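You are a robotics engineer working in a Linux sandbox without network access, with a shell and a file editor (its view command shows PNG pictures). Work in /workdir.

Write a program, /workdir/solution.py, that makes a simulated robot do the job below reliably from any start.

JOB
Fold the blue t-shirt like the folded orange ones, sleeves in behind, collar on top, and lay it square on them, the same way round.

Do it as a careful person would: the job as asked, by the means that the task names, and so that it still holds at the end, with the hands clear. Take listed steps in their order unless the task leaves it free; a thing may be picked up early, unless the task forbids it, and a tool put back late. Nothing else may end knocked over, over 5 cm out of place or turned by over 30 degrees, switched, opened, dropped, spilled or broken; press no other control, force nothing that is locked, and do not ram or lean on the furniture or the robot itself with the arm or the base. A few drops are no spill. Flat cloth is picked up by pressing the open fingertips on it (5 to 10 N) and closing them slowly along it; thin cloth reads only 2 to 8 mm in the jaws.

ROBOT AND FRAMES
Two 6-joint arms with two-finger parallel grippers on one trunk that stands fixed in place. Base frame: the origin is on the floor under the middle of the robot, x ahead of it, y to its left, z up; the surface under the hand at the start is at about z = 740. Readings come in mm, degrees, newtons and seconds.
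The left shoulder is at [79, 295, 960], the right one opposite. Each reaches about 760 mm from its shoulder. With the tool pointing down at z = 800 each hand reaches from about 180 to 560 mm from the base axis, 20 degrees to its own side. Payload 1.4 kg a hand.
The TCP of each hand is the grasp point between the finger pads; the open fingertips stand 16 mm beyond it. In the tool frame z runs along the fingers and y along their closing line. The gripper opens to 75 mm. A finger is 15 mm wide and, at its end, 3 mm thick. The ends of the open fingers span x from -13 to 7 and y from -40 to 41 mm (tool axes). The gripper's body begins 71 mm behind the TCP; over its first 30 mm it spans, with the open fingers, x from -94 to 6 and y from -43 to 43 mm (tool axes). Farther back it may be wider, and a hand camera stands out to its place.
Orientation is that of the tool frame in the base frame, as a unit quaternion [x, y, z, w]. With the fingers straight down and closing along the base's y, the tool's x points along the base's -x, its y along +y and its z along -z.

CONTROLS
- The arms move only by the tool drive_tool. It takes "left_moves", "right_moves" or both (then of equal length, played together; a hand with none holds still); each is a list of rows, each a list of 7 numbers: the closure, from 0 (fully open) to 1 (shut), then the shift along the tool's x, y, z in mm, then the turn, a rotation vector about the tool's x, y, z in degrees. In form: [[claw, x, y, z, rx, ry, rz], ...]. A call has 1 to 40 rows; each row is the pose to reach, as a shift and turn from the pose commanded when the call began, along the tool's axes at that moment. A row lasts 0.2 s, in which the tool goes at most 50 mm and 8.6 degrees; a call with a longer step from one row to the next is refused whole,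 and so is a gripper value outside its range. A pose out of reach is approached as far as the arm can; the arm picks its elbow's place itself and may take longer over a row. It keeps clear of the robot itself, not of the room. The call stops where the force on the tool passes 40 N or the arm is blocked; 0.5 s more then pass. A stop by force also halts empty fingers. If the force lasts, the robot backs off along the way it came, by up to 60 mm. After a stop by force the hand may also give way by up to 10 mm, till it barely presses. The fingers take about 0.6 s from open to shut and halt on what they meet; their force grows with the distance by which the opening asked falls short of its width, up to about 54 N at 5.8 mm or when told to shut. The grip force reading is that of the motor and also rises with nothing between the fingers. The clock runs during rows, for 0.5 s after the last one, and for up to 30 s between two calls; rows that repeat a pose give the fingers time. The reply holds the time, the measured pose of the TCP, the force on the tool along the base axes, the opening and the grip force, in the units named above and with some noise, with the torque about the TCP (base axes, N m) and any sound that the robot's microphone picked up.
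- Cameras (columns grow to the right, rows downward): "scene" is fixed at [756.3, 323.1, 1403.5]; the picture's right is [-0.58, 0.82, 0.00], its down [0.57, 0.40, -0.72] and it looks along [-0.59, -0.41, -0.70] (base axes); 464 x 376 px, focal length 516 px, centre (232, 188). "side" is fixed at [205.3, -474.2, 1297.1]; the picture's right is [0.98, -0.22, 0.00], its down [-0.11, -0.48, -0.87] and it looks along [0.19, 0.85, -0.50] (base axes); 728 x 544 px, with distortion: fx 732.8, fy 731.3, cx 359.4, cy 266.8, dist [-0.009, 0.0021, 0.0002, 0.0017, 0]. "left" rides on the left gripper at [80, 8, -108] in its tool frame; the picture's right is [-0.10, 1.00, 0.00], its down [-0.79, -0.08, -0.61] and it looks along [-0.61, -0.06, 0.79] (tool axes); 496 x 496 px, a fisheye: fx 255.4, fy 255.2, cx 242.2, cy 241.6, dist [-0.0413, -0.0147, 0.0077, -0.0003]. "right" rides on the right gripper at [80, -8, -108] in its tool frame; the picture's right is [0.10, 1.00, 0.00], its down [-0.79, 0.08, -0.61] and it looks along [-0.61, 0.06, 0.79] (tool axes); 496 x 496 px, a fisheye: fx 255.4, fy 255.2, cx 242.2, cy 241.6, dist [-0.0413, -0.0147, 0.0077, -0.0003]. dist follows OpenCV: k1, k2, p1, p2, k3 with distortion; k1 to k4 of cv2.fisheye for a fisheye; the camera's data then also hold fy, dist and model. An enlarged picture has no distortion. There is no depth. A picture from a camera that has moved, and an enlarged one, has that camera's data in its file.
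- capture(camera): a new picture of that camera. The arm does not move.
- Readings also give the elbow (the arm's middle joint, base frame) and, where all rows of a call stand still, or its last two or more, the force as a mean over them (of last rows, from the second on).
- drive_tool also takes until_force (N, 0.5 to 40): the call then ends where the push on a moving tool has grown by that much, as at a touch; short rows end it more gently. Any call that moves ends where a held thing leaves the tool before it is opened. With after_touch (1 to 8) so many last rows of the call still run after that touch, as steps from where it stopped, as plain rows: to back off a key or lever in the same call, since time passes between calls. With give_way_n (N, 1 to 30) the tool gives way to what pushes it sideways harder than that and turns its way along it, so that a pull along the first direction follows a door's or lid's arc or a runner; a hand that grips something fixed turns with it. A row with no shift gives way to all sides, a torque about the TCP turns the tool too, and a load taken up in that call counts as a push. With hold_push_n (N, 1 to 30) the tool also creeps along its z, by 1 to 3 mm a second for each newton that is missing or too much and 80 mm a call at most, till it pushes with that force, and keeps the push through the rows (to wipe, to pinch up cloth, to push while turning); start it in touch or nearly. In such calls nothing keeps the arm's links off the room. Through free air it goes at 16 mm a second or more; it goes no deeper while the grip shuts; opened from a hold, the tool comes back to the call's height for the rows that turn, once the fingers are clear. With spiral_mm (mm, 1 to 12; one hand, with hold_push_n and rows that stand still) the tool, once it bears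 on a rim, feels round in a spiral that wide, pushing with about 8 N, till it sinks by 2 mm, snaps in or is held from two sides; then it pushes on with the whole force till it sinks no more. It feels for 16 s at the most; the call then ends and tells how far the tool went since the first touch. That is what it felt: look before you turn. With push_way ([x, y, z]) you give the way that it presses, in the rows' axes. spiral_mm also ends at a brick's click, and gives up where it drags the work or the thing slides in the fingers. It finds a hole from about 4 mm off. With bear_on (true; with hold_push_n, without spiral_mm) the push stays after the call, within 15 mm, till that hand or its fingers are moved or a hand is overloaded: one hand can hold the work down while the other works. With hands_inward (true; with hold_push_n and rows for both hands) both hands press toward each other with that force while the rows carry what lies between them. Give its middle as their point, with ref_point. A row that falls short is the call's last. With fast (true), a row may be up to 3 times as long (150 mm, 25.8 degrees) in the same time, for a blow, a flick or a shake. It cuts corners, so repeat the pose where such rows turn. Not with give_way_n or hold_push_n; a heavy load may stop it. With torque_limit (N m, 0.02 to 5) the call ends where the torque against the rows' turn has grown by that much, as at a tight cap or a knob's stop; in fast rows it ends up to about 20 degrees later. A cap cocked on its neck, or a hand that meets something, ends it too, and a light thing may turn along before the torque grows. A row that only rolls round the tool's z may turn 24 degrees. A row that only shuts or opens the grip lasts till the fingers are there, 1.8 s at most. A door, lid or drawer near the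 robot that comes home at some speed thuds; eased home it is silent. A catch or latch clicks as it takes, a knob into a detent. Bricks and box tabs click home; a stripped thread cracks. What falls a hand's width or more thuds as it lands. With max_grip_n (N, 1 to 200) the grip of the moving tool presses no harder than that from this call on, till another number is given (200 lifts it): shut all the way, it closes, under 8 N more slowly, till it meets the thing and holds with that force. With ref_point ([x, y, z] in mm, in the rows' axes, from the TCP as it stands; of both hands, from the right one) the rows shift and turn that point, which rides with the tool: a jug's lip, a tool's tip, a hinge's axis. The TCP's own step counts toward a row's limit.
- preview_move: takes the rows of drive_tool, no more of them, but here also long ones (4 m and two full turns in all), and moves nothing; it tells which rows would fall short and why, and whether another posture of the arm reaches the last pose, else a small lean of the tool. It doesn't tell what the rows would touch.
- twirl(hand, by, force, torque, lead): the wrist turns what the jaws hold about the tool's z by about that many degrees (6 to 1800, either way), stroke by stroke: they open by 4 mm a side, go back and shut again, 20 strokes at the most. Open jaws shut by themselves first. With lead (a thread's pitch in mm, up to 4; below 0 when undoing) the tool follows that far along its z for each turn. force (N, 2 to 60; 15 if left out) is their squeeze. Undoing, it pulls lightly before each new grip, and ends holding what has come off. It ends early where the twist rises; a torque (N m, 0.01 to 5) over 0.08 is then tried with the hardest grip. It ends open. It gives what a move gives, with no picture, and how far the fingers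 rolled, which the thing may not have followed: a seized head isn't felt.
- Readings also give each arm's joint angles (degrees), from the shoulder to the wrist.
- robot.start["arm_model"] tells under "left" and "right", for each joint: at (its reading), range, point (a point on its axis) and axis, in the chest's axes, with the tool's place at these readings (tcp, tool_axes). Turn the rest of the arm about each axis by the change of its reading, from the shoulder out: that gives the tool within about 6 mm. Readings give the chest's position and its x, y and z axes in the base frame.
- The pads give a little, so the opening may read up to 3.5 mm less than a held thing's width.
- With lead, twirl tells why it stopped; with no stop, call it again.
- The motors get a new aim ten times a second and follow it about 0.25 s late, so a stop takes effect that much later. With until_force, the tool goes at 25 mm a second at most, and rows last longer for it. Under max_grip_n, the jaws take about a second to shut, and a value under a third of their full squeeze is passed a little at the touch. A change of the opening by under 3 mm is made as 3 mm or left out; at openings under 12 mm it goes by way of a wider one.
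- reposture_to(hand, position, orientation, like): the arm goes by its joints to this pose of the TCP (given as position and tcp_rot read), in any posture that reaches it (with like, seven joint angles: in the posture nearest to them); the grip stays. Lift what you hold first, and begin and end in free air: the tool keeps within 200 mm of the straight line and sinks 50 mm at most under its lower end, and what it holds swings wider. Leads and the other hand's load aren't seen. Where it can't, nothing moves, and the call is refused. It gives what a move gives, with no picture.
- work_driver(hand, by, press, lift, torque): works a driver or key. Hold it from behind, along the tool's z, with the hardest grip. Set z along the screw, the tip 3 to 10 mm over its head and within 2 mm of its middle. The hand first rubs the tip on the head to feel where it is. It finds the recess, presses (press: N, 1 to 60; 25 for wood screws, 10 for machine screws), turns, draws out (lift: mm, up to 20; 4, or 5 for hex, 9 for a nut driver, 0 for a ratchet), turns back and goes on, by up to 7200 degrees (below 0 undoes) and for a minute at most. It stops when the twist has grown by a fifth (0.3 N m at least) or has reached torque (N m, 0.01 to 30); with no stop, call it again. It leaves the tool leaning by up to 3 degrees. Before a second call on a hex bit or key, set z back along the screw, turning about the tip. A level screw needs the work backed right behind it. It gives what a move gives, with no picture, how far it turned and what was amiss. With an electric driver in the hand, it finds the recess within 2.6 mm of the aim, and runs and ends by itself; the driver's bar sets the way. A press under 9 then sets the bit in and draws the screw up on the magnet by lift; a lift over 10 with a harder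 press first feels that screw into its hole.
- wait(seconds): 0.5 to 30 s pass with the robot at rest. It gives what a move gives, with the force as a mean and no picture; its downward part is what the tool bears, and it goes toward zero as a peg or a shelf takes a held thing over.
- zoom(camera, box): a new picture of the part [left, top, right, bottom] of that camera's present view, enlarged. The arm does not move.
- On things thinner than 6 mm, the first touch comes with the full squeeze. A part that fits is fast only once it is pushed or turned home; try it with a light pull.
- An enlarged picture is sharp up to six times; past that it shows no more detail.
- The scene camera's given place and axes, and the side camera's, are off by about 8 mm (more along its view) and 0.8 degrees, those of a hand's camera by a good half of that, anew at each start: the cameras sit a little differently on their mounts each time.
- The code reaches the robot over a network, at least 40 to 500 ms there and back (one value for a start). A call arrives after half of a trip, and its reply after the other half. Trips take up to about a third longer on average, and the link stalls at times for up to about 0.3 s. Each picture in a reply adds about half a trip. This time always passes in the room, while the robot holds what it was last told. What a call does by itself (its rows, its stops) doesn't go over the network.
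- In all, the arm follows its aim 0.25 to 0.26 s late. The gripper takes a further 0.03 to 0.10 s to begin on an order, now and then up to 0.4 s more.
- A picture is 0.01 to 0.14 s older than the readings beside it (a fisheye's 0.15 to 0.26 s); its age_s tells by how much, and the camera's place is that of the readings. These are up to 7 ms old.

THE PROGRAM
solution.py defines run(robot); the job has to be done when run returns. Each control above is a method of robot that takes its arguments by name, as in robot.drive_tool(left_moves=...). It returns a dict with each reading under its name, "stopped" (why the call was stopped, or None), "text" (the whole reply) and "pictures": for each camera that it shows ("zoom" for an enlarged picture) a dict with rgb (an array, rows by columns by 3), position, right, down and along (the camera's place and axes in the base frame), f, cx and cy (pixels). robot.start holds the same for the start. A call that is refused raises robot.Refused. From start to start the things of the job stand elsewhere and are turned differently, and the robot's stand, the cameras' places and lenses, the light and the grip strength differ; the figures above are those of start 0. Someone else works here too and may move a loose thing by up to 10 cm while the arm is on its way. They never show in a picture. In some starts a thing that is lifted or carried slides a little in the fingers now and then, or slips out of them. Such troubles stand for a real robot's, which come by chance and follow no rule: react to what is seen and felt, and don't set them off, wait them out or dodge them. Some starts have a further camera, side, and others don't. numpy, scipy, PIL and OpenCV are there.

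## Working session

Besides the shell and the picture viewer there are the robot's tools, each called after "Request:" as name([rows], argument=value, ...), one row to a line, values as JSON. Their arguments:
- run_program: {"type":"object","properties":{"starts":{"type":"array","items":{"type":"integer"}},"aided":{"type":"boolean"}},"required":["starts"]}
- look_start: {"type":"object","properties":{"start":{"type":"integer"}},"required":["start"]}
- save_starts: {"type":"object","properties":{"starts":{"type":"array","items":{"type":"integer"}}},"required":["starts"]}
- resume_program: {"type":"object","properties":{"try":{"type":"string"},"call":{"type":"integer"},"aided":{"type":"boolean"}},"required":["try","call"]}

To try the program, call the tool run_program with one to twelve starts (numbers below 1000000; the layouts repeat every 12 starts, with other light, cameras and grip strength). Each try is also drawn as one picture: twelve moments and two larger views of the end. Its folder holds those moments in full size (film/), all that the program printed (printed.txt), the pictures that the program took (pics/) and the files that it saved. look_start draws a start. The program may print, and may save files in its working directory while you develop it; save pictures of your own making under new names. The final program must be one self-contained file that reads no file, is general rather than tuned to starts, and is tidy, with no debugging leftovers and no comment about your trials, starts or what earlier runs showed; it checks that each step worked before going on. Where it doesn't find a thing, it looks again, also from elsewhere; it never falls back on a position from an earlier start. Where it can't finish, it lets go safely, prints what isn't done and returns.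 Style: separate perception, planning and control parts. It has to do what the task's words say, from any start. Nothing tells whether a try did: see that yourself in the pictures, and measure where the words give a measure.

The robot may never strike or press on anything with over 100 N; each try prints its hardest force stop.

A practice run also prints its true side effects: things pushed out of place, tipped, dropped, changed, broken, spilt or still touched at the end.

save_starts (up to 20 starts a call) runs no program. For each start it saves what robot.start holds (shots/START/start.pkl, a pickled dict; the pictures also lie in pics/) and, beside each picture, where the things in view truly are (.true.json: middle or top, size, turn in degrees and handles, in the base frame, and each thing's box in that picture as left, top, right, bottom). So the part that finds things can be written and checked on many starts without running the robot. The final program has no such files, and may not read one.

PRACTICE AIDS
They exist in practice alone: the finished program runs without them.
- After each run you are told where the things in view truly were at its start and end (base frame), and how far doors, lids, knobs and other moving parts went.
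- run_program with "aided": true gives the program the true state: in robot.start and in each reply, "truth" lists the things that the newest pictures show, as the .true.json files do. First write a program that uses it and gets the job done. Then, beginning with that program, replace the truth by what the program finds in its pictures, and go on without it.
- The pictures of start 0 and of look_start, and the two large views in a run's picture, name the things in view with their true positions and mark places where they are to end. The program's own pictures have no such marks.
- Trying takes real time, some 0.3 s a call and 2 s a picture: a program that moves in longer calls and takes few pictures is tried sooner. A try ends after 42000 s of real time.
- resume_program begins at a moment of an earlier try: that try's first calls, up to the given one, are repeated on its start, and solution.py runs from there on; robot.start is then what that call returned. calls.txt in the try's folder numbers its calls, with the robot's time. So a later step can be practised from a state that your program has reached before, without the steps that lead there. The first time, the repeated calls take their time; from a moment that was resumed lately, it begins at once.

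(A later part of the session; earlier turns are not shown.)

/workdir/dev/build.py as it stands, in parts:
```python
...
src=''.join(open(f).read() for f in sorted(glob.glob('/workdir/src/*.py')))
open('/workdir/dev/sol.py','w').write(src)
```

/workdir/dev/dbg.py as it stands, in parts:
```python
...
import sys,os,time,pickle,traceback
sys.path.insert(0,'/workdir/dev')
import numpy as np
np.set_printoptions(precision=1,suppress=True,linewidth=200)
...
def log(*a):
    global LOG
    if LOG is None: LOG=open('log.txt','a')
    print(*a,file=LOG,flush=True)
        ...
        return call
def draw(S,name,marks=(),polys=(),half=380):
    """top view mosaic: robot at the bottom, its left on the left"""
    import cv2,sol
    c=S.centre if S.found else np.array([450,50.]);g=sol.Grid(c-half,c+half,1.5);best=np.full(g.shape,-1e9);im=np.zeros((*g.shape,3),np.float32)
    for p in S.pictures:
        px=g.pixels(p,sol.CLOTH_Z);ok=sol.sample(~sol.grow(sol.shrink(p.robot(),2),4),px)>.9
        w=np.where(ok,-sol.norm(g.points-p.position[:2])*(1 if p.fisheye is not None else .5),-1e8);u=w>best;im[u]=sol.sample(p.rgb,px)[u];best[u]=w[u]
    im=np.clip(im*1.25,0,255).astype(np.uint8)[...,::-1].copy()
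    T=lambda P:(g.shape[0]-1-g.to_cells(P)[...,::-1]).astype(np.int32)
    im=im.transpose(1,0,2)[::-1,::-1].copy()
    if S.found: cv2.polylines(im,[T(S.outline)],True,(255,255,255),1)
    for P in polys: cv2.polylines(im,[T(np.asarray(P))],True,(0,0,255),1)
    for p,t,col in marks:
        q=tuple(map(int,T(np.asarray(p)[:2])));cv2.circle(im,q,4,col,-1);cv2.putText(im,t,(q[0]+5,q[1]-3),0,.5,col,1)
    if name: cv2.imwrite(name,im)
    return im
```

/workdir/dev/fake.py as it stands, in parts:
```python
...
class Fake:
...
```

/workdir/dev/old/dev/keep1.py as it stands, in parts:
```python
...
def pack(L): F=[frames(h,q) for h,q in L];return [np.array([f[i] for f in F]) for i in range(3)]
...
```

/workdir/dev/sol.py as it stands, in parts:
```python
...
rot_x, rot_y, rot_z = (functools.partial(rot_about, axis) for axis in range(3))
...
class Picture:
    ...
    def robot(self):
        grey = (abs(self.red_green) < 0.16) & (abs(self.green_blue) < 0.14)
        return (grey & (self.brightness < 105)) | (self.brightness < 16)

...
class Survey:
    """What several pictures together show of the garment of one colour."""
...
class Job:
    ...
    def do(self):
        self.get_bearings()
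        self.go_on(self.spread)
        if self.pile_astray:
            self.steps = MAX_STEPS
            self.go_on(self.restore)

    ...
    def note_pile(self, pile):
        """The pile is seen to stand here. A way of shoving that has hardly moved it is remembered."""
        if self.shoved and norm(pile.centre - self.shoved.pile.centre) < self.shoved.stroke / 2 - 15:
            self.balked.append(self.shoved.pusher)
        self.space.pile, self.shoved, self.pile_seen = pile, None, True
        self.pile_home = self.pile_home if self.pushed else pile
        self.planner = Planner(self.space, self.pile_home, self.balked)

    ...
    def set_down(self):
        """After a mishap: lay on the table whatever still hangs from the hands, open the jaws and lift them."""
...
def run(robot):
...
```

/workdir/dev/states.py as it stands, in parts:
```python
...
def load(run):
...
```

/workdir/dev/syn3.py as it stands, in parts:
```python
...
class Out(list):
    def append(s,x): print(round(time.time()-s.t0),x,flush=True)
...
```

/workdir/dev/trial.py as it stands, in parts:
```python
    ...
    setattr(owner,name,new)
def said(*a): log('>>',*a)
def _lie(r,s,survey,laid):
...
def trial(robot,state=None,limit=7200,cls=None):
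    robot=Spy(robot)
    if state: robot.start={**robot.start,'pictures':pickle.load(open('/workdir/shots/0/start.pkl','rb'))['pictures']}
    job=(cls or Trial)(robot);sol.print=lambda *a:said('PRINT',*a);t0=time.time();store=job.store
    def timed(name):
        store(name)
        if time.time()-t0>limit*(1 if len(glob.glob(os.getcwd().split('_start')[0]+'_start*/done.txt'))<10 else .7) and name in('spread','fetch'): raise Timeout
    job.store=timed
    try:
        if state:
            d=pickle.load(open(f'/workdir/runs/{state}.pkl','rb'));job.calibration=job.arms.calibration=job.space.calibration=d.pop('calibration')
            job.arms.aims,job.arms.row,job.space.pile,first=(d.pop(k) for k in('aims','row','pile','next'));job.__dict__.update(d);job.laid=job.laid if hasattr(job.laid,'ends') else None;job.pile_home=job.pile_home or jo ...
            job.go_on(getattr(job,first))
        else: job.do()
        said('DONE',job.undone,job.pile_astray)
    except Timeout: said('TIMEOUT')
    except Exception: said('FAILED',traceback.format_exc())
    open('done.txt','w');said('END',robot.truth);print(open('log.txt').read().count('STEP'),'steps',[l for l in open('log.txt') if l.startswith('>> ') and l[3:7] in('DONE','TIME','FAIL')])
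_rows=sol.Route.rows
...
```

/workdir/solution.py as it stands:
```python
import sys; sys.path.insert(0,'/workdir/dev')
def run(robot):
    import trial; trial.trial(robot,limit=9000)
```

```bash
cd /workdir; cat src/f_steps.py
```

```text
# ======================================================================================
# Planning: where to take hold of the shirt, and where to lay it
# ======================================================================================

# Distances of the two long folds from the shirt's middle. They are made narrow, as they spread while the shirt hangs.
HEM_FOLD, TOP_FOLD = 101.0, 95.0
FOLD_CREEP = np.array([6.0, 1.0])  # as a rule, a fold that is laid down comes to lie so far inside its pinches
SEAM, SLEEVE = 153.0, 200.0  # distances of other lines by which the shirt hangs straight
WING_HANG = 240.0  # how far it then hangs below its middle
HEM_HANG, CORNER_HANG = 455.0, 530.0  # how far it hangs from both corners of its hem, and from one
INSET = 20.0  # of a pinch from the cloth's edge
SIDE_INSET = 34.0  # of the pinches across the strip: they have to take the sides that are folded in
ACROSS_GAP = 120.0  # what that leaves between the hands
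STACKING_COST = 1.5  # at most, for the pile to count as within reach of both hands
RETURN_COST = 4.0  # at most, for its way home to count as open
CROWDING_COST = 3.0  # at most, for it to count as out of the way
TOWING_COST = 10.0  # of a strip that has to be drawn to where both hands reach its middle
BRINK_COST = 5.0  # of letting go of a corner beyond the table's edge
TURNABOUT_COST = 3.0  # of a shirt that has to be hung by its hem to get its collar to the other side


@dataclass
class Hold:
    """Two spots by which to hang the shirt, one for each hand."""
    kind: str
    cost: float = 0.0
    spots: np.ndarray = None
    closings: tuple = None
    upright: float = 0.0  # how surely the first spot is on the hem and the second above it; negative the other way round
    hang: float = 440.0
    body: np.ndarray = None  # in a lengthwise hold, the way from the held line to the shirt's middle
    collar: str = None  # the hand at that end, if laying the shirt down makes the first long fold

    @property
    def lengthwise(self):
        return self.kind in ("seam", "fold")

    @property
    def width(self):
        return NARROW if self.lengthwise else WIDE

    @property
    def stroke(self):
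        return 0.0 if self.kind == "hem" else STROKE

    @property
    def leeway(self):
        """By how much the lay's travel may fall short, and one end of the shirt press deeper on the shelf than the other."""
        return {"fold": (20.0, np.inf), "hem": (25.0, 18.0)}.get(self.kind, (55.0, 40.0))

    @property
    def yaw_limit(self):
        """How far the hands may turn from the way their arms point, so as to follow the shirt."""
        return 105 if self.lengthwise else np.interp(norm(self.spots[0] - self.spots[1]), [150, 250], [25, 50])

    def trail(self, face_up):
        """Whether the shirt is to trail ahead of the hands (1) or toward the robot (-1), from where they have more room."""
        if self.lengthwise:
            return np.sign(self.body @ heading(Span.between(*self.spots).angle)) * (1 if face_up else -1)
        return -1 if self.kind == "hem" else 1

    @property
    def upper_hand(self):
        return "right" if self.upright > 0 else "left"

    def swapped(self):
        return replace(self, spots=self.spots[::-1], closings=self.closings[::-1], upright=-self.upright)


def along_line(kind, cost, ends, out, body):
    """The hold at the ends of a line from the hem to the top edge, which lies `out` from the shirt's middle."""
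    way = unit(ends[1] - ends[0])
    return Hold(kind, cost, ends + np.outer([INSET, -INSET], way), (bearing(way) + 90,) * 2, 1.0, WING_HANG + out, body)


def lengthwise_holds(lie, creep):
    """Along a fold line or a side seam: hung from these, the rest of the shirt falls straight. A shirt that has to
    be turned over is held near its seam, since what is outside the hands falls over its front."""
    fold = (HEM_FOLD + creep[0], TOP_FOLD + creep[1])
    lines = [("seam", side, hem, top) for side in (1, -1) for hem in (fold[0], SEAM, max(lie.hem_corner(side) - INSET, 60))
             for top in (fold[1], SEAM, SLEEVE)]
    for kind, side, hem, top in lines + [("fold", side, *fold) for side in (1, -1) if lie.survey.face_up]:
        ends, misses = lie.line(side * hem, side * top)
        if norm(ends[1] - ends[0]) > 280:
            cost = 0.0 if kind == "fold" else 1.8 if top < SEAM else 1.5 * lie.survey.face_up + 0.7 * (top == SLEEVE)
            cost += abs(top - hem) / 120 + (np.maximum(misses - 8, 0) / [12 if kind == "fold" else 45, 18]).sum()
            cost += 4.5 * (1 - lie.wing(side)) + max(650 - lie.trust, 0) / 150
            yield along_line(kind, cost, ends, (hem + 3 * top) / 4, -side * lie.spread.across)


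def flank_holds(survey, laid):
    """A shirt that was laid down by its hem lies narrow, with its side seams running on from where it was held. Its
    shoulders may be too near to be pinched at their very edge."""
    doubt = np.interp(survey.area, [105e3, 125e3], [1.5, 0.0])
    for (end, other), inward, short in itertools.product((laid.ends, laid.ends[::-1]), (0.0, 25.0), (0.0, 20.0, 45.0, 70.0)):
        way = unit(400 * laid.trail + inward * unit(other - end))
        ends = end + (survey.shape.stretch(end, way) - [0, short])[:, None] * way
        if norm(ends[1] - ends[0]) > 280:
            cost = 1.5 + doubt + inward / 50 + short / 50 + max(370 - norm(ends[1] - ends[0]), 0) / 40
            yield along_line("seam", cost, ends, SEAM, unit(other - end))


def corner_hold(kind, cost, corners, upright=0.0):
    return Hold(kind, cost, np.array([corner.tip + 26 * corner.inward for corner in corners]),
                tuple(bearing(corner.inward) + 90 for corner in corners), upright)


def hem_holds(survey, laid):
    """By both corners of the hem: from there all of the shirt falls open. A corner that was held may only look like one."""
    for corners in itertools.permutations(survey.corners(), 2):
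        doubt = hem_doubt(survey, *corners)
        if laid:
            doubt += (1.5 if laid.kind == "outline" else 0.5) * sum(laid.depth(corner.tip) < 90 for corner in corners)
        if doubt < 8:
            yield replace(corner_hold("hem", 2.6 + doubt / 3 + max(doubt - 4, 0) / 3, corners), hang=HEM_HANG)


def corner_worths(corners, laid):
    """How likely each corner of the outline is one of the shirt's own: it is sharp and thin, or it hung lowest."""
    worths = np.clip((np.array([corner.sharpness for corner in corners]) - 50) / 90, 0, 1)
    if laid:
        tips = np.array([corner.tip for corner in corners])
        for end, thickness in zip(laid.ends, laid.thicknesses):
            worths += (norm(tips - end) < 80) * np.interp(thickness, [4.0, 6.0], [0.2, -0.3])
        worths = np.maximum(worths, 1.3 * (laid.depth(tips) / max(laid.depth(tips).max(), 120)) ** 4)
    return worths


def corner_roles(lie, laid, tips):
    """How surely each tip is a corner of the hem, how surely a sleeve, and on which side of the shirt it is. Hung by
    its diagonal between hands wide apart, the shirt has one sleeve lowest, and far from the other."""
    depths = laid.depth(tips) if laid and laid.kind == "outline" and laid.gap > 415 else 0 * tips[:, 0]
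    if depths.max() > 150 and lie.spread.score < 560:
        sides = (tips - np.mean(laid.ends, 0)) @ left_of(laid.trail)
        sleeves = (depths == depths.max()) | (laid.times_held(tips) > 0) & (sides * sides[depths.argmax()] < 0)
        return 0 * depths, 1.0 * sleeves, sides
    own = lie.spread.own(tips)
    hems, sleeves = (lie.known * np.clip(1.4 - norm(np.c_[abs(own[:, 0]), own[:, 1]] - point) / reach, 0, 1)
                     for point, reach in ((HEM_CORNER, 80), (SLEEVE_TIP, 130)))
    return hems, sleeves, own[:, 0]


def outline_holds(lie, laid):
    """By two corners of the outline with little cloth beyond their line; best are a corner of the hem and the tip of
    the sleeve above it, or both sleeves."""
    corners, cloth = lie.survey.corners(), lie.survey.grid.points[lie.survey.mask][::9]
    tips, worths = np.array([corner.tip for corner in corners]), corner_worths(corners, laid)
    hems, sleeves, sides = corner_roles(lie, laid, tips)
    by_sleeves = np.interp(lie.survey.area, [112e3, 124e3], [-0.5, 0.8])
    for i, j in itertools.combinations(np.argsort(sleeves - hems), 2):
        apart, one_side = norm(tips[i] - tips[j]), sides[i] * sides[j] > 0
        beyond = 0.5 - abs(np.mean((cloth - tips[i]) @ left_of(tips[j] - tips[i]) > 0) - 0.5)
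        cost = (np.interp(apart, [130, 230, 330, 400, 600], [9.5, 8.0, 7.0, 7.0, 7.4]) - worths[i] - worths[j]
                + (-1.2 if one_side else 1.2) * hems[i] * sleeves[j]
                + np.interp(sleeves[i] * sleeves[j], [0, 1], [3 * beyond, by_sleeves]))
        if apart > 130:
            yield corner_hold("outline", cost, (corners[i], corners[j]), one_side * hems[i] * sleeves[j])


def possible_holds(lie, laid, creep):
    """All holds. Those along the edge that was held last cost more, as it has not been shaken out, and so do those
    at a spot that has been held time after time."""
    holds = [*outline_holds(lie, laid), *hem_holds(lie.survey, laid)]
    if laid and lie.survey.area > 105e3 and laid.kind == "hem":
        holds += flank_holds(lie.survey, laid)
    elif lie.known:
        holds += lengthwise_holds(lie, creep)
    if not laid:
        return holds
    return [replace(hold, cost=hold.cost + 1.8 * (laid.depth(hold.spots).max() < 90)
                    + 0.3 * np.square(np.maximum(laid.times_held(hold.spots) - 1, 0)).sum()) for hold in holds]


def second_fold(lie, tolerance):
    """How far out the first long fold has come to lie, and the spots and the way to the body for the second one.
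    Nothing of that where the shirt does not lie well, and no second fold if the first is too far off."""
    if not (lie.known and lie.survey.face_up):
        return np.zeros(2), None
    side, heights = max((1, -1), key=lie.wing), np.linspace(40, 400, 10)
    edge = np.array([lie.survey.shape.stretch(lie.spread.on_table((0, v)), -side * lie.spread.across)[1] for v in heights])
    weights = np.where(lie.survey.borne(lie.spread.on_table(np.c_[-side * edge, heights])), 1.0, 0.1)
    line = np.polyfit(heights, edge, 1, w=weights)
    off = np.polyval(line, [0, top_edge(TOP_FOLD)]) - [HEM_FOLD, TOP_FOLD]
    ends, misses = lie.line(*side * ([HEM_FOLD, TOP_FOLD] - off))
    flaws = [max(weights * abs(edge - np.polyval(line, heights))) / 14, lie.panel_flaw(-side * 75, side * 115) / 18,
             misses.max() / 22, (1 - lie.wing(side)) / 0.35, (PRINT_AREA - lie.survey.print_area) / 1800]
    print('flaws', np.round(flaws, 2), *np.round(off))  # DEV
    if max(flaws) > tolerance:
        return np.zeros(2), None
    spots = ends + np.outer([INSET, -INSET], unit(ends[1] - ends[0]))
    return off, (spots, -side * lie.spread.across) if max(abs(off) / [26, 17]) < tolerance else None


def cross_section(survey, box, along):
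    """The span from edge to edge of the garment, `along` from its box's middle."""
    right, left = np.median([survey.shape.stretch(box.point(along + step, 0), left_of(box.along)) for step in (0, 15, 30)], 0)
    return Span(box.point(along, (right + left) / 2), box.angle, left - right)


def across_pinch(space, span, scoop=False):
    """The cost and the poses of pinching there, the hands facing each other and a little ahead. To scoop up a fold,
    they slide onto it."""
    spots, sides = [span.place(hand) for hand in HANDS], np.array([1.0, -1.0])
    if space.calibration.table.outside(spots).max() > -20:
        return np.inf, None
    if scoop:
        return space.together(spots, span.angle + 15 * sides, 10, span.angle - 75 * sides, GRIP * heading(span.angle), (20, 20))
    return space.together(spots, span.angle + 5 * sides, 15, tilts=(20, 20))


def across_pinches(space, span, scoop=False):
    """The poses that pinch there, and then those that pinch a little off, with more room between the arms."""
    for ahead, wider in ((0, 0), (0, 8), (7, 15), (0 if scoop else -10, 15), (14, 15), (14, 25)):
        _, poses = across_pinch(space, span.moved(ahead, wider), scoop)
        if poses:
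            yield poses


@functools.lru_cache(None)
def across_cost(calibration, x, y, up):
    return across_pinch(Space(calibration), Span(np.array([x, y]), up, ACROSS_GAP - 8))[0]


def halving_toes(held):
    """Hung by its middle, the strip flares toward the collar. A skew pinch narrows one half and widens the other."""
    return np.interp(held.skews, [-10, 0, 20], [32, 24, 18])


def stacking_toes(held, chest):
    """Hung by its fold, the shirt flares beyond the width that it had at its chest; here a skew pinch narrows both halves."""
    return np.clip(np.interp(chest, [190, 240], [27, 43]) - held.skews, 0, 30)


def overreach(spans, ahead):
    """The cost of holding cloth aloft so far ahead of the spans: a stretched arm cannot turn its fingers inward."""
    return sum(np.maximum(norm(spans.place(hand, ahead) - shoulder(hand)[:2]) - 660, 0) / 55 for hand in HANDS) ** 2


def brushing(spans, twist):
    """The cost of the shirt hanging against the shelf at these spans; if it does so at one end only, that end folds under."""
    cloth = replace(spans, gap=max(spans.gap + 40, 400))
    left, right, middle = (np.maximum(10 - SHELF.outside(place), 0) for place in (*map(cloth.place, HANDS), spans.middle))
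    return (middle / 60) ** 2 + ((left - right) / twist) ** 2


def swept(spans, trail, hang):
    """The part of the table that the cloth and the fingers pass over in a lay."""
    return Rectangle(spans.moved(trail * (hang / 2 - 35)).middle, spans.angle, hang + 70, max(spans.gap, 0.85 * hang) + 50)


def trailed(way, pull, distance, box):
    """Which way a garment's edge leads once it has been drawn so far in the direction `pull`."""
    arm = box.length / 2 - GRIP / 2
    pivot = arm + (box.length ** 2 + box.width ** 2) / (13 * arm)
    return pull + 2 * np.degrees(np.arctan(np.tan(np.radians(wrap(way - pull)) / 2) * np.exp(-distance / pivot)))


@dataclass
class Lay:
    """Where the hands end when they lay the cloth, and how far ahead of that they begin."""
    span: Span
    travel: float
    cost: float


@dataclass
class Tow:
    """One hand's pinch on an edge, and the stops through which it draws it."""
    hand: str
    pose: np.ndarray
    stops: list


class Planner:
    """Chooses poses and places so that each step is in reach and leaves the next one in reach."""

    def __init__(self, space, pile_home=None, balked=()):
        self.space, self.table, self.pile_home = space, space.calibration.table, pile_home
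        self.one_push, self.two_pushes, self.one_drag = (
            PileMover(space.calibration, [replace(pusher, cost=pusher.cost + balked.count(pusher)) for pusher in pushers], depth)
            for pushers, depth in ((PUSHERS, 1), (PUSHERS, 2), (DRAGGERS, 1)))
        self.reach = functools.partial(holding_reach, bare_space(space.calibration))
< truncated lines 285-384 >
...self.space.together(hold.spots, hold.closings, play)[1]:
            return np.inf, None
        hold = replace(hold, collar=hold.upper_hand if hold.kind == "fold" else None)
        lay = self.lay(hold, max(span.gap + 15, 290 if hold.kind == "hem" else 400), hold.trail(face_up))
        turn = wrap(lay.span.angle - span.angle)
        wishes = [outward(hand, lay.span.place(hand, min(lay.travel / 2, 0))) for hand in HANDS]
        if hold.lengthwise:
            wishes = [wish + wrap(lay.span.angle + 90 - wish, 180) for wish in wishes]
        effort, poses = self.space.together(hold.spots, hold.closings, play, np.array(wishes) - turn)
        if not poses:
            return np.inf, None
        if hold.collar:
            effort += 3 * np.clip(lay.cost - min(self.fold_costs[self.collar_hand]) - 1, 0, 4)
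        elif hold.lengthwise and face_up and not self.handicap(hold):
            effort += min((hold.hang + 25 - abs(lay.travel)) / 40, 2.2) ** 2
        yaws = [limited_yaw(hand, lay.span.place(hand), poses[hand][YAW] + turn, 130) - lay.span.angle for hand in HANDS]
        for wrung, low_limit in enumerate((105, 40) if hold.kind == "seam" else (105,)):
            lay.span = replace(lay.span, yaws=yaws, limit=hold.yaw_limit, low_limit=low_limit)
            route = Route(self.space, start)
            add_pinch(route, poses, hold.width)
            add_hanging(route, lay, hold.hang + 70)
            add_spreading(route, lay, hold)
            if route.possible():
                return effort + abs(turn) / 90 + 2 * wrung, (hold, poses, lay)
        return np.inf, None

    def widened(self, lay, hold, gap, start):
        """The lay anew for a shirt that has been pulled out to `gap`; a slacker one if the arms have no room for that."""
        for slack, (share, low_limit) in itertools.product((0, 20, 50), ((1, 105), (1, 40), (0.5, 40))):
            found = self.lay(hold, gap - slack, np.sign(lay.travel))
            found.span = replace(found.span, yaws=lay.span.yaws, limit=share * hold.yaw_limit, low_limit=low_limit)
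            route = Route(self.space, start)
            add_spreading(route, found, hold)
            if route.possible():
                break
        return found

    def fetching(self, corners, laid):
        """The hand that best takes the shirt by one of these corners, and its pose there."""
        options = [(cost / 4 - worth + self.lowerings[hand].cost / 8, hand, pose)
                   for corner, worth in zip(corners, corner_worths(corners, laid)) for hand in HANDS
                   for stance in [self.space.stance(hand, corner.tip + 30 * corner.inward, bearing(corner.inward) + 90, 60)]
                   for cost, pose in zip(stance.costs[:1], stance.poses)]
        if not options:
            raise Unreachable("the shirt is out of reach")
        return min(options, key=lambda option: option[0])[1:]

    def lowerings(self):
        """For each hand, where it best lays the shirt alone, from the other hand's end of a span to its own."""
        spans, lays = self._spans(CORNER_HANG, np.arange(-75.0, 76, 5), 20), {}
        cloth, closings = Rectangle(spans.middle, spans.angle, 260.0, CORNER_HANG), spans.angle + np.c_[-60:61:30]
        room = (self._pinch_costs(spans, *closings) + crowding(cloth, self.space.pile) + crowding(cloth, SHELF)
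                + overhang(self.table, cloth.corners()).sum(0) + norm(spans.middle - self.home.span.moved(150).middle) / 150)
        for hand in HANDS:
            far, near = spans.place(OTHER[hand]), spans.place(hand)
            shorter = replace(spans, middle=spans.moved(wider=-380).place(hand), gap=380.0)
            costs = (room + self._pinch_costs(shorter, *closings) + 4 * self.reach(hand, 550).cost(far, outward(hand, far))
                     + np.maximum(260 - norm(far - parked(OTHER[hand])[:2]), 0) / 30
                     + (np.maximum(abs(norm(near - shoulder(hand)[:2]) - 430) - 110, 0) / 70) ** 2)
            lays[hand] = Lay(spans.pick(costs.argmin()), 0.0, costs.min())
        return lays

    def tucking(self, spots, body):
        """The poses that pinch the second long fold, and which way of their span the body lies."""
        ways = [self.space.together(spots[order] + GRIP * body, [bearing(body)] * 2, 20, slide=GRIP * body)
                for order in ([0, 1], [1, 0]) if abs(wrap(Span.between(*spots[order]).angle)) < 110]
        _, poses = min(ways, key=lambda way: way[0])
        if not poses:
            raise Unreachable("the second long fold is out of reach")
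        return poses, np.sign(body @ heading(Span.held_by(poses).angle))

    def halving_cost(self, middle, up):
        """The cost of pinching across a strip at `middle`, with some room for it lying a little elsewhere."""
        def cost(place):
            return across_cost(self.space.calibration, *15 * np.round(place / 15), 5 * round(wrap(up) / 5))

        if cost(middle) == np.inf:
            return np.inf
        return np.mean([min(cost(middle + 15 * heading(up + turn)), 10) for turn in (0, 90, 180, 270)])

    def halving(self, span, width, start):
        """The poses that pinch across the strip at this span, and its lay; nothing if that is out of reach."""
        for poses in across_pinches(self.space, span):
            lay = self.packet_lay(Span.held_by(poses), width)
            route = Route(self.space, start)
            add_pinch(route, poses, WIDE)
            add_halving(route, lay)
            if route.possible():
                return poses, lay
        return None

    def packet_lay(self, held, width):
        """Where to lay the shirt that hangs by its middle, so that both hands can take it to the pile from there."""
        spans = self._spans(held.gap + TAUT, np.arange(-100.0, 101, 5), 20)
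        spans = replace(spans, yaws=held.yaws, tilts=held.tilts, toes=halving_toes(held))
        yaws = dict(zip(HANDS, held.yaws))
        costs, travels = self._lay_costs(Hold("middle", hang=HALF_HANG), spans, 1, lambda hand, place: [
            natural_yaw(hand, place, spans.angle + yaws[hand], spans.limit)])
        for hand in HANDS:
            off = wrap(spans.angle + yaws[hand] - outward(hand, spans.place(hand)))
            costs += (np.maximum(abs(off) - spans.limit, 0) / 25) ** 2 + 14 * overhang(self.table, spans.place(hand, -NARROW), 28)
        costs += overreach(spans, travels)
        packets = Rectangle(spans.moved(HALF_HANG - FOLDED_LENGTH / 2).middle, spans.angle, FOLDED_LENGTH, width)
        costs += 5 * overhang(self.table, packets.corners(), 0).sum(0)
        near = np.nonzero(costs < costs.min() + 8)[0]
        folds = spans.pick(near)
        crowded = Space(self.space.calibration, replace(self.berth, length=self.berth.length + 40, width=self.berth.width + 40))
        costs = (costs[near] + np.minimum(self._inward_cost(folds, 0, 10, -GRIP - 15), 8)
                 + (wrap(folds.angle - self.berth.angle) / 60) ** 2 + crowding(packets.pick(near), self.berth, 50))

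        def tightness(index):
            span = folds.pick(index)
            poses = np.array(list(span.poses(self.space, 15).values()))
            pickups = [across_pinch(crowded, span.moved(*off), scoop=True)[0] for off in ((-12, -TAUT), (-32, 15))]
            return max(8 - self.space.margins(poses).min(), 0) ** 2 / 16 + np.minimum(pickups, 12).mean()

        index, cost = cheapest(costs, tightness, 400)
        return Lay(folds.pick(index), travels[near[index]], cost)

    def _hitch_cost(self, hand, hitch, way):
        return np.maximum(*(self.reach(hand, 0).cost(hitch + out * heading(way), way + 90, way - 90) for out in (0, GRIP)))

    def _inward_cost(self, spans, height, *aheads):
        """The cost of both hands standing at the spans, and ahead of them, with their fingers sloping toward each other."""
        return sum(np.max([self.reach(hand, height).cost(spans.place(hand, ahead), spans.angle - 90 * SIDE[hand],
                                                   spans.angle - 70 * SIDE[hand]) for ahead in aheads], 0) for hand in HANDS)

    def stacking_cost(self, piles):
        """The cost of laying the folded shirt on a pile that stands there."""
        spans = Span(piles.point(FOLDED_LENGTH / 2 - HALF_HANG, 0), piles.angle, ACROSS_GAP + TAUT)
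        return np.sqrt(overreach(spans, HALF_HANG)) + np.minimum(
            self._inward_cost(spans, PILE_HEIGHT + 15, 0, -NARROW)
            + self._inward_cost(spans, PILE_HEIGHT + HALF_HANG + 25, HALF_HANG + 5), 5)

    def _return_cost(self, pile, movers):
        """Nothing if one of these movers brings the pile home with ease, even from a little farther off."""
        pile, cost = replace(pile, centre=pile.centre + 12 * unit(pile.centre - self.pile_home.centre)), np.inf
        for mover in movers:
            cost = cost if cost < 8 else min(cost, mover.homing(pile, self.pile_home)[0])
        return 0.6 * max(cost - 4, 0)

    def _shoves(self, goal_cost, garment, way_back):
        """The pushes that leave the bare pile well placed, and where one of the movers `way_back` can bring it home from."""
        plans = [mover.plan(self.space.pile, goal_cost, garment, lambda end: self._return_cost(end, way_back))
                 for mover in (self.two_pushes, self.one_drag)]
        return min(plans, key=lambda plan: plan[0])[1]

    def clearing(self, garment):
        """The pushes that take the pile from where the shirt is best spread, if it is much in the way."""
        free = Planner(Space(self.space.calibration)).home
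        if self.home.cost < free.cost + CROWDING_COST:
            return []
        return self._shoves(lambda piles: 4 * np.sqrt(crowding(piles, swept(free.span, 1, free.travel + 90), 10)), garment,
                            (self.one_drag, self.one_push))

    def berthing(self, garment):
        """The pushes to where both hands reach over the pile, even if it ends a little off."""
        def cost(piles):
            return 2 * sum(self.stacking_cost(replace(piles, centre=piles.point(8, 8 * side), angle=piles.angle + 5 * side))
                           for side in (1, -1))

        pile, way_back = self.space.pile, (self.one_push, self.two_pushes)
        if self.stacking_cost(pile) < STACKING_COST and self._return_cost(pile, way_back) < RETURN_COST:
            return []
        return self._shoves(cost, garment, way_back)

    def squaring(self, slip, garment):
        """A push against the side on which the pile's upper shirt stands out by `slip`, in the pile's axes, if one is
        in reach. That shirt slides back before the lower one is touched."""
        pile = self.space.pile
        slip = np.where(abs(slip) == abs(slip).max(), slip, 0)

        def cost(piles):
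            return 9 * norm(piles.centre - pile.point(*-1.3 * slip)) / norm(slip) + (wrap(piles.angle - pile.angle) / 2) ** 2

        return self.one_push.plan(pile, cost, garment)[1]

    def homing(self, garment):
        """The pushes that bring the pile home. With no garment beside it, the shirt lies on it, and it is not dragged."""
        movers = (self.two_pushes, self.one_drag) if garment else (self.two_pushes,)
        return min((mover.homing(self.space.pile, self.pile_home, garment) for mover in movers), key=lambda plan: plan[0])[1]

    def berth(self):
        """Where the pile will stand once both hands reach over it; the far end of their reach is left for the shirt."""
        pile, spans = self.space.pile, self._spans(0.0, np.arange(-60.0, 61, 15), 20)
        packets = Rectangle(spans.middle, spans.angle, pile.length + 40, pile.width + 40)
        costs = (self.stacking_cost(packets) + 2 * overhang(self.table, packets.corners(), -15).sum(0) + crowding(packets, pile)
                 - norm(packets.centre - pile.centre) / 300)
        shoves = self.berthing(packets.pick(costs.argmin()))
        return shoves[-1].goal if shoves else self.space.pile

    def stacking(self, fold):
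        """The poses that pinch the folded shirt at this fold."""
        poses = next(across_pinches(self.space, fold, scoop=True), None)
        if not poses:
            raise Unreachable("the folded shirt is out of reach")
        return poses

    def pile_lay(self, packet, held):
        """The lay that brings the shirt, pinched at this span, square onto the pile; and how far it hangs."""
        pile, along = self.space.pile, packet.local(held.middle)[0]
        span = replace(held, middle=pile.point(along + 5, 0), angle=pile.angle, floor=PILE_HEIGHT)
        hang = packet.length / 2 - along
        return Lay(span.moved(wider=TAUT), hang + 5, 0.0), hang

    def haul(self, garment, edges, next_cost):
        """The straight tow along the table, by one of these edges, that leaves the garment best for the next step."""
        options = []
        for turn in edges:
            box = leading_with(garment, turn)
            arm = box.length / 2 - GRIP
            hitch = box.point(arm, 0)
            off, distance = (a.ravel() for a in np.meshgrid(np.arange(-90.0, 91, 7.5), np.arange(30.0, 451, 30)))
            costs = distance / 300 + (off / 60) ** 2
            for share in (0.5, 1.0):
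                end = hitch + share * distance[:, None] * heading(box.angle + off)
                way = trailed(box.angle, box.angle + off, share * distance, box)
                moved = Rectangle(end - arm * heading(way), way, box.length, box.width)
                costs += crowding(moved, self.space.pile) / 2 + 2 * overhang(self.table, moved.corners(), 0).sum(0)
            costs += np.maximum(35 - self.space.pile.outside(end + 70 * heading(way)), 0) / 6
            for hand in HANDS:
                reach = (self._hitch_cost(hand, hitch[None], box.angle)
                         + self.reach(hand, 12).cost(end + 55 * heading(way), *(way + np.array([[60], [90], [120], [-60], [-90], [-120]]))))
                index, cost = cheapest(costs + reach, lambda i: next_cost(leading_with(moved.pick(i), -turn)))
                options.append((cost, hand, hitch, box.angle, off[index], distance[index], box))
        cost, hand, hitch, way, off, distance, box = min(options, key=lambda option: option[0])
        if cost == np.inf:
            raise Unreachable("the shirt cannot be drawn to where both hands reach it")
        return self._tow(hand, [(hitch + run * heading(way + off), 16.0, trailed(way, way + off, run, box))
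                                for run in (distance + GRIP / 2) * np.array([0, 0.1, 0.4, 0.7, 1])])

    def _tow(self, hand, stops):
        (hitch, _, way), (end, _, last_way) = stops[0], stops[-1]
        wish = outward(hand, (hitch + end) / 2) - wrap(last_way - way) / 2
        stance = self.space.stance(hand, hitch, way, 20, wish + wrap(way + 90 - wish, 180), -GRIP * heading(way))
        if not len(stance.costs):
            raise Unreachable("the edge of the shirt is out of reach")
        return Tow(hand, stance.poses[0], stops)
```

```bash
cd /workdir/dev; cat > pack.py <<'EOF'
"one self-contained file: the job plus the trial logging. pack.py limit"
import re,sys,ast
sol=open('/workdir/dev/sol.py').read()
dbg=open('/workdir/dev/dbg.py').read().split('def draw(')[0].replace("sys.path.insert(0,'/workdir/dev')\n",'')
tr=open('/workdir/dev/trial.py').read()
tr=re.sub(r'from dbg import \*\nimport sol,glob\nfrom sol import \*\nfrom kit import mine\n','',tr)
tr=tr.replace("limit*(1 if len(glob.glob(os.getcwd().split('_start')[0]+'_start*/done.txt'))<10 else .7)","limit")
tr=tr.replace("def said(*a): log('>>',*a)","SAID=[]\ndef said(*a): log('>>',*a);SAID.append(' '.join(map(str,a)))")
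old="print(open('log.txt').read().count('STEP'),'steps',[l for l in open('log.txt') if l.startswith('>> ') and l[3:7] in('DONE','TIME','FAIL')])"
assert old in tr
tr=tr.replace(old,"_print(sum(l.startswith('STEP') for l in SAID),'steps',[l for l in SAID if l[:4] in('DONE','TIME','FAIL')])")
glue='''
_print=print
class _G:
    def __getattr__(s,k): return globals()[k]
    def __setattr__(s,k,v): globals()[k]=v
sol=_G()
def mine(C,p): return rot_z((C.errors['right'][0]-C.errors['left'][0])/2)@np.array(p,float)
'''
names=lambda t:{n.name for n in ast.parse(t).body if hasattr(n,'name')}|{x.id for n in ast.parse(t).body if isinstance(n,ast.Assign) for y in n.targets for x in ast.walk(y) if isinstance(x,ast.Name)}
print('clashes',names(sol)&names(dbg+glue+tr))
open('/workdir/solution.py','w').write(sol+'\n\n'+dbg+glue+tr+f'\ndef run(robot): trial(robot,limit={int(sys.argv[1])})\n')
EOF
python3 pack.py 10500; cd /tmp; python3 -c "
import sys;sys.path.insert(0,'/workdir');import solution as s;print(s.Trial,s.Survey.__mro__)"; grep -n "glob\|/workdir" /workdir/solution.py | cut -c1-160; cat /workdir/dev/fake.py | head -60
```

```text
clashes {'add_lay', 'Survey'}
<class 'solution.Trial'> (<class 'solution.Survey'>, <class 'solution.Survey'>, <class 'object'>)
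2792:    global LOG
2825:    def __getattr__(s,k): return globals()[k]
2826:    def __setattr__(s,k,v): globals()[k]=v
2925:    if state: robot.start={**robot.start,'pictures':pickle.load(open('/workdir/shots/0/start.pkl','rb'))['pictures']}
2933:            d=pickle.load(open(f'/workdir/runs/{state}.pkl','rb'));job.calibration=job.arms.calibration=job.space.calibration=d.pop('calibration')
"""kinematic stand-in to catch errors before a slow run"""
from kit import *
def frame_joints(h,p,R):
    yaw,lean,tilt=Rotation.from_matrix(R@TOOL_DOWN).as_euler("ZXY",degrees=True);return joints_for(h,np.r_[p+16*R[:,2],yaw,-tilt,lean])
class Fake:
    class Refused(Exception):pass
    def __init__(s,st,aim=None):
        s.start=pickle.load(open(f'/workdir/shots/{st}/start.pkl','rb'));s.st=st;s.t=0;s.verbose=True
        s.truth=pickle.load(open(f'/workdir/dev/cal_{st}.pkl','rb'))[2];s.start['truth']=s.truth
        s.p={h:(np.array(s.start[h+'_position']),Rotation.from_quat(s.start[h+'_tcp_rot']).as_matrix()) for h in HANDS}
        if aim:
            a=pickle.load(open(f'/workdir/runs/{aim}.pkl','rb'));s.p=dict(a) if isinstance(a,dict) else dict(zip(HANDS,a));s.start.update(s.reply())
    def reply(s):
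        r={'stopped':None,'text':'','time_s':round(s.t,1),'truth':s.truth}
        for h in HANDS:
            r[h+'_position']=s.p[h][0].tolist();r[h+'_tcp_rot']=Rotation.from_matrix(s.p[h][1]).as_quat();r[h+'_force']=[0,0,0];r[h+'_grip_width']=5.
            r[h+'_joint angles']=np.insert(frame_joints(h,*s.p[h]),2,0)
        return r
    def drive_tool(s,fast=False,**kw):
        for h in HANDS:
            if h+'_moves' not in kw: continue
            p0,R0=s.p[h];assert len(kw[h+'_moves'])<=40
            for row in kw[h+'_moves']:
                p,R=p0+R0@row[1:4],R0@rot_vector(row[4:]);k=3 if fast else 1
                assert 0<=row[0]<=1 and norm(p-s.p[h][0])<=50*k and norm(turn_between(s.p[h][1],R))<=8.6*k,(norm(p-s.p[h][0]),norm(turn_between(s.p[h][1],R)))
                s.p[h]=p,R
            n=len(kw[h+'_moves'])
        s.t+=n*.2+.8;return s.reply()
    def wait(s,seconds): s.t+=seconds;return s.reply()
    def capture(s,camera): return {'pictures':{camera:s.start['pictures'][camera]},'truth':s.truth}
    def zoom(s,camera,box): return {'pictures':{'zoom':s.start['pictures'][camera]},'truth':s.truth}
    def preview_move(s,**kw):
        Q={}
        for h in HANDS:
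            p0,R0=s.p[h];Q[h]=np.array([frame_joints(h,p0+R0@row[1:4],R0@rot_vector(row[4:])) for row in kw[h+'_moves']])
        m=[joint_margins(Q[h]) for h in HANDS];B=[arm_balls(h,Q[h]) for h in HANDS];b=[body_gap(h,x) for h,x in zip(HANDS,B)];g=arms_gap(*B)
        if s.verbose: print('preview',len(g),'joint',[int(v.min()) for v in m],'body',[int(v.min()) for v in b],'arms',int(g.min()),'at',g.argmin(),'roll',[int(abs(Q[h][:,5]).max()) for h in HANDS])
        return {'text':'every row is in reach'}
```

```bash
cd /workdir; cat src/c_tshirt.py | sed -n 95,185p
```

```text
        spread = Spread(x[:2], x[2])
        off_rim, uncovered = misses(x, 1.0)
        spread.score = (10.0 * trust(spread.on_table(rim)) @ np.exp(-(off_rim / 9) ** 2)
                        - 12.0 * np.clip(uncovered / 20 - 0.5, 0, 1.5).sum())
        if laid:
            spread.score -= 2.0 * max(laid.depth(spread.on_table(SHIRT)).max() - laid.depth(outline).max() - 45, 0)
        if survey.print_area > 2000:
            spread.score -= 6.0 * np.clip(norm((spread.own(survey.print_centre) - PRINT) * [0.55, 1]) - 25, 0, 80)
        fits.append(spread)
    return max(fits, key=lambda spread: spread.score)


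def top_edge(u):
    return np.interp(abs(u), *np.array([NAPE, COLLAR_SIDE, SHOULDER, SLEEVE_TIP]).T)


class Lie:
    """How the shirt lies: the flat shirt that fits it best, and where the cloth falls short of that."""

    def __init__(self, survey, laid):
        self.survey, self.spread = survey, fit_spread(survey, laid)
        self.trust = self.spread.score + np.interp(survey.area, [50e3, 110e3, 135e3], [-150, 0, 250])
        self.known = self.trust > 385

    def miss(self, own):
        """How far these points of the flat shirt lie outside the cloth."""
        points = self.spread.on_table(own)
        return self.survey.shape.outside(points) * self.survey.borne(points)

    def line(self, hem, top):
        """Where the line from u = `hem` on the hem to u = `top` on the top edge truly ends, and how far off. An end
        at the table's edge is taken a little farther in."""
        ends = self.spread.on_table([(hem, 0.0), (top, top_edge(top))])
        way = unit(ends[1] - ends[0])
        found = ends[0] + self.survey.shape.stretch(ends[0], way)[:, None] * way
        inset = np.clip(self.survey.table.outside(found) + 12, 0, 14)
        return found + np.outer(inset * [1, -1], way), norm(found - ends)

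    def hem_corner(self, side):
        """How far from the middle the cloth has its lowest corner on this side."""
        own = self.spread.own(self.survey.outline) * [side, 1]
        return own[np.argmax(own @ [1, -1.2]), 0]

    def wing(self, side):
        """The share of the sleeve and flank on this side that lies spread out."""
        wing = SHIRT_GRID.points[filled(SHIRT_GRID, SHIRT) & (side * SHIRT_GRID.points[..., 0] > 115)]
        return np.mean(self.miss(wing[::7]) < 5)

    def panel_flaw(self, low, high):
        """By how much the hem or the top edge is out of place between u = `low` and u = `high`."""
        u = np.linspace(low, high, 25)
        return max(np.percentile(abs(self.miss(np.c_[u, v])), 90) for v in (0 * u, top_edge(u)))


def hem_doubt(survey, first, second):
    """How unlike the hem the outline is from one corner to the next: that is smooth and straight, of a known length,
    square at both ends and far from the print."""
    outline, length = np.roll(survey.outline, -first.index, 0), norm(second.tip - first.tip)
    count, way = (second.index - first.index) % len(outline), unit(second.tip - first.tip)
    if not 230 < length < 400 or count * OUTLINE_STEP > 1.35 * length:
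        return np.inf
    bulge, steps = (outline[4:count - 3] - first.tip) @ left_of(way), np.arange(count - 7)
    flanks = outline[[-25, (count + 25) % len(outline)]] - [first.tip, second.tip]
    misses = [(length - 322) / (28 if length > 322 else 65), np.std(bulge - np.polyval(np.polyfit(steps, bulge, 2), steps)) / 3,
              max(bulge.max(), -bulge.min() - 8) / 22, *wrap(bearing(flanks) - bearing(way) - 90) / 23,
              max(80 - first.sharpness, 80 - second.sharpness, 0) / 35]
    if survey.face_up:
        misses.append(((survey.print_centre - first.tip) @ left_of(way) - 290) / 100)
    return np.square(misses).sum()


def strip_flaw(survey, strip):
    """How far the shirt with both sides folded in is from being straight and even; one is as much as will do."""
    middles, across = [strip.point(share * strip.length, 0) for share in (-0.42, 0.0, 0.4)], left_of(strip.along)
    sides = np.array([middle + survey.shape.stretch(middle, across)[:, None] * across for middle in middles])
    misses = abs(norm(sides[:, 1] - sides[:, 0]) - [197, 183, 187]) * survey.borne(sides).all(1)
    return max(abs(strip.length - 467) / 38, *misses / [28, 16, 26],
               strip.outside(survey.outline).max() / 24, abs(strip.local(survey.print_centre)[1]) / 25)


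def packet_flaw(survey, packet, pile, mended=0.0):
    """Likewise for the folded shirt: its size against the pile's, what juts out or is missing, its print's place, creases."""
    size = np.ptp(survey.bounds(packet), axis=0)
    return max(*(abs(size - [pile.length, pile.width]) - [0, mended]) / 24, (packet.outside(survey.outline).max() - mended) / 15,
               (1 - survey.area / size.prod()) / 0.15, *abs(packet.local(survey.print_centre) - [-52, 0]) / 25,
               survey.crease_area(packet.point(packet.length / 2, 0)) / 400)


def stack_flaw(survey, pile):
    """Likewise for how the folded shirt's edges lie to those of the pile."""
    return abs(survey.bounds(pile) - pile.bounds).max() / 22
```

```bash
cd /workdir/dev; python3 - <<'EOF'
s=open('pack.py').read()
s=s.replace("sol=_G()\n","sol=_G()\nimport types\n_m=sys.modules['sol']=types.ModuleType('sol')\nfor _k,_c in list(globals().items()):\n    if isinstance(_c,type) and _c.__module__==_G.__module__ and _c is not _G: _c.__module__='sol';setattr(_m,_k,_c)\n")
s=s.replace("glue='''","tr='\\n'.join(l for l in tr.split('\\n') if not l.startswith('    if state: robot.start'))\ntr=re.sub(r'        if state:\\n.*?        else: job.do\\(\\)','        job.do()',tr,flags=re.S)\ntr=tr.replace(\"        said('DONE',job.undone\",\"        Job.set_down(job);said('DONE',job.undone\")\nglue='''",1)
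open('pack.py','w').write(s)
EOF
python3 pack.py 10500; tail -32 ../solution.py | cut -c1-200; mkdir -p /tmp/x_start0; cd /tmp/x_start0; rm -f *; cat > /tmp/t.py <<'EOF'
import sys;sys.path.insert(0,'/workdir/dev')
import fake,time,signal
F=fake.Fake(0);F.verbose=False;F.truth=None;F.start['truth']=None
g={'__name__':'prog'}
import types;sys.modules['prog']=types.ModuleType('prog')
exec(compile(open('/workdir/solution.py').read(),'solution.py','exec'),g)
g['Job'].get_bearings=lambda s:(s.note_pile(g['Rectangle'](fake.np.array([560.,-316]),0.,244.,215.)))
g['MAX_STEPS']=2;g['LAST_STEPS']=0
g['run'](F)
EOF
timeout 400 python3 /tmp/t.py; ls; grep '>>' log.txt | cut -c1-220 | head -40
```

```text
clashes {'add_lay', 'Survey'}
        s.step=name;said('STEP',name,'call',s.robot.n,'t',s.arms.reply['time_s']);return getattr(Job,name)(s,*a)
    step.__name__=name;setattr(Trial,name,step)
for n in ('fetch','spread','tuck','halve','stack','inspect','restore'): stepper(n)
class Timeout(BaseException): pass
def trial(robot,state=None,limit=7200,cls=None):
    robot=Spy(robot)
    job=(cls or Trial)(robot);sol.print=lambda *a:said('PRINT',*a);t0=time.time();store=job.store
    def timed(name):
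        store(name)
        if time.time()-t0>limit and name in('spread','fetch'): raise Timeout
    job.store=timed
    try:
        job.do()
        Job.set_down(job);said('DONE',job.undone,job.pile_astray)
    except Timeout: said('TIMEOUT')
    except Exception: said('FAILED',traceback.format_exc())
    open('done.txt','w');said('END',robot.truth);_print(sum(l.startswith('STEP') for l in SAID),'steps',[l for l in SAID if l[:4] in('DONE','TIME','FAIL')])
_rows=sol.Route.rows
def rows(s):
    try: return _rows(s)
    except Unreachable:
        least,P=s._bend();m=s.space.margins(P);m[~np.array(s.slack).any((1,2))]=9;k,j=np.unravel_index(m.argmin(),m.shape)
        t=f"NO ROOM point {k}/{len(P)} {[h+n for h in 'LR' for n in ('1','2','3','4','5','6','body','below')][j] if j<16 else 'arms'} {least:.1f} {f0(P[k])} from {f0(P[0])} to {f0(P[-1])}"
        (said if 'runs' in os.getcwd() else print)(t);raise
sol.Route.rows=rows
_add_lay=sol.add_lay
def add_lay(route,span,travel,hang,rest,*a,**k):
    if span.toes is not None: said('lay start',[f0(p) for p in span.moved(travel).poses(route.space,hang).values()],'held',f0(span.tilts),'toes',f0(span.toes),'skews',f0(span.skews),'end',[f0(p) for p
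    _add_lay(route,span,travel,hang,rest,*a,**k)
sol.add_lay=add_lay

def run(robot): trial(robot,limit=10500)
log.txt
state_000_spread.pklTraceback (most recent call last):
  File "solution.py", line 2935, in trial
    job.do()
    ~~~~~~^^
  File "solution.py", line 2413, in do
    self.go_on(self.spread)
    ~~~~~~~~~~^^^^^^^^^^^^^
  File "solution.py", line 2427, in go_on
    step, failures = step(), 0
                     ~~~~^^
  File "solution.py", line 2923, in step
    s.step=name;said('STEP',name,'call',s.robot.n,'t',s.arms.reply['time_s']);return getattr(Job,name)(s,*a)
                ~~~~^^^^^^^^^^^^^^^^^^^^^^^^^^^^^^^^^^^^^^^^^^^^^^^^^^^^^^^^^
  File "solution.py", line 2871, in said
    def said(*a): log('>>',*a);SAID.append(' '.join(map(str,a)))
                  ~~~^^^^^^^^^
  File "solution.py", line 2794, in log
    print(*a,file=LOG,flush=True)
    ~~~~~^^^^^^^^^^^^^^^^^^^^^^^^
TypeError: trial.<locals>.<lambda>() got an unexpected keyword argument 'file'

During handling of the above exception, another exception occurred:

Traceback (most recent call last):
  File "/tmp/t.py", line 9, in <module>
    g['run'](F)
    ~~~~~~~~^^^
  File "solution.py", line 2954, in run
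    def run(robot): trial(robot,limit=10500)
                    ~~~~~^^^^^^^^^^^^^^^^^^^
  File "solution.py", line 2938, in trial
    except Exception: said('FAILED',traceback.format_exc())
                      ~~~~^^^^^^^^^^^^^^^^^^^^^^^^^^^^^^^^^
  File "solution.py", line 2871, in said
    def said(*a): log('>>',*a);SAID.append(' '.join(map(str,a)))
                  ~~~^^^^^^^^^
  File "solution.py", line 2794, in log
    print(*a,file=LOG,flush=True)
    ~~~~~^^^^^^^^^^^^^^^^^^^^^^^^
TypeError: trial.<locals>.<lambda>() got an unexpected keyword argument 'file'
```

```bash
cd /workdir/dev; python3 - <<'EOF'
s=open('pack.py').read()
s=s.replace("tr=open('/workdir/dev/trial.py').read()","dbg=dbg.replace('print(*a,file','_print(*a,file')\ntr=open('/workdir/dev/trial.py').read()")
open('pack.py','w').write(s)
EOF
python3 pack.py 10500; cd /tmp/x_start0; rm -f *; timeout 400 python3 /tmp/t.py; ls; grep '>>' log.txt | cut -c1-220 | head -40; cd /workdir/dev; python3 -c "
import sol,pickle,glob
print(pickle.load(open(glob.glob('/tmp/x_start0/state*')[0],'rb')).keys())"
```

```text
clashes {'add_lay', 'Survey'}
1 steps ['FAILED Traceback (most recent call last):\n  File "solution.py", line 2935, in trial\n    job.do()\n    ~~~~~~^^\n  File "solution.py", line 2413, in do\n    self.go_on(self.spread)\n    ~~~~~~~~~~^^^^^^^^^^^^^\n  File "solution.py", line 2427, in go_on\n    step, failures = step(), 0\n                     ~~~~^^\n  File "solution.py", line 2923, in step\n    s.step=name;said(\'STEP\',name,\'call\',s.robot.n,\'t\',s.arms.reply[\'time_s\']);return getattr(Job,name)(s,*a)\n                                                                                     ~~~~~~~~~~~~~~~~~^^^^^^\n  File "solution.py", line 2626, in spread\n    survey = survey or self.look_at_shirt()\n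                       ~~~~~~~~~~~~~~~~~~^^\n  File "solution.py", line 2521, in look_at_shirt\n    survey = self.survey(poses, Picture.blue, heights)\n  File "solution.py", line 2893, in survey\n    S=super().survey(poses,colour,heights);s.k+=1;b=blue(s.robot.truth);tag=f\'{s.k:02d}_{s.step}_{colour.__name__.replace("blue_or_orange","both")}\'\n  File "solution.py", line 2486, in survey\n    survey = Survey(pictures, self.calibration.table, colour, heights)\n  File "solution.py", line 2864, in __init__\n    def __init__(s,pictures,*a): super().__init__(pictures,*a);s.pictures=pictures\n                                 ~~~~~~~~~~~~~~~~^^^^^^^^^^^^^\n  File "solution.py", line 563, in __init__\n    self.table, corners = table, table.corners()\n                                 ^^^^^^^^^^^^^\nAttributeError: \'NoneType\' object has no attribute \'corners\'\n']
calls.pkl
done.txt
log.txt
state_000_spread.pkl
>> STEP spread call 0 t 0.0
>> FAILED Traceback (most recent call last):
>> END None
dict_keys(['calibration', 'laid', 'stacked', 'shoved', 'pile_home', 'print_home', 'slip', 'whereabouts', 'random', 'creep', 'steps', 'lays', 'squarings', 'tried', 'balked', 'pushed', 'pile_seen', 'undone', 'k', 'step', 'aims', 'row', 'pile', 'next'])
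```

```bash
cd /tmp/x_start0; rm -f *; sed -i "s#^g\['Job'\].get_bearings=.*#import pickle,glob;C=pickle.load(open(sorted(glob.glob('/workdir/runs/048_start180/state*'))[0],'rb'))['calibration']\ng['Job'].get_bearings=lambda s:(s.calibration.__dict__.update(C.__dict__),s.note_pile(g['Rectangle'](fake.np.array([560.,-316]),0.,244.,215.)))#" /tmp/t.py; timeout 400 python3 /tmp/t.py; ls; grep '>>' log.txt | cut -c1-220 | head -40
```

```text
4 steps ['DONE the blue shirt is not folded False']
calls.pkl
done.txt
log.txt
look_01_spread_blue.pkl
look_02_spread_blue.pkl
look_03_spread_blue.pkl
state_000_spread.pkl
state_020_spread.pkl
top_01_spread_blue.png
top_02_spread_blue.png
top_03_spread_blue.png
>> STEP spread call 0 t 0.0
>> LOOK 01_spread_blue area 65506 print 0 cut True centre [506, -548] {}
>> LOOK 02_spread_blue area 29937 print 0 cut False centre [425, -380] {}
>> STEP fetch call 12 t 4.0
>> pinch ('l', [368, -287, -45, 45], 'err', [-22, 41, -59], 5.0)
>> STEP spread call 20 t 21.8
>> LOOK 03_spread_blue area 14768 print 0 cut False centre [782, -712] {}
>> lie score 271 origin [914, -572] angle 3 wings 1.0 0.65 face False
>> NO HOLD
>> STEP fetch call 26 t 24.2
>> PRINT spread: the shirt is out of reach
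>> SET DOWN Traceback (most recent call last):
>> DONE the blue shirt is not folded False
>> END None
```

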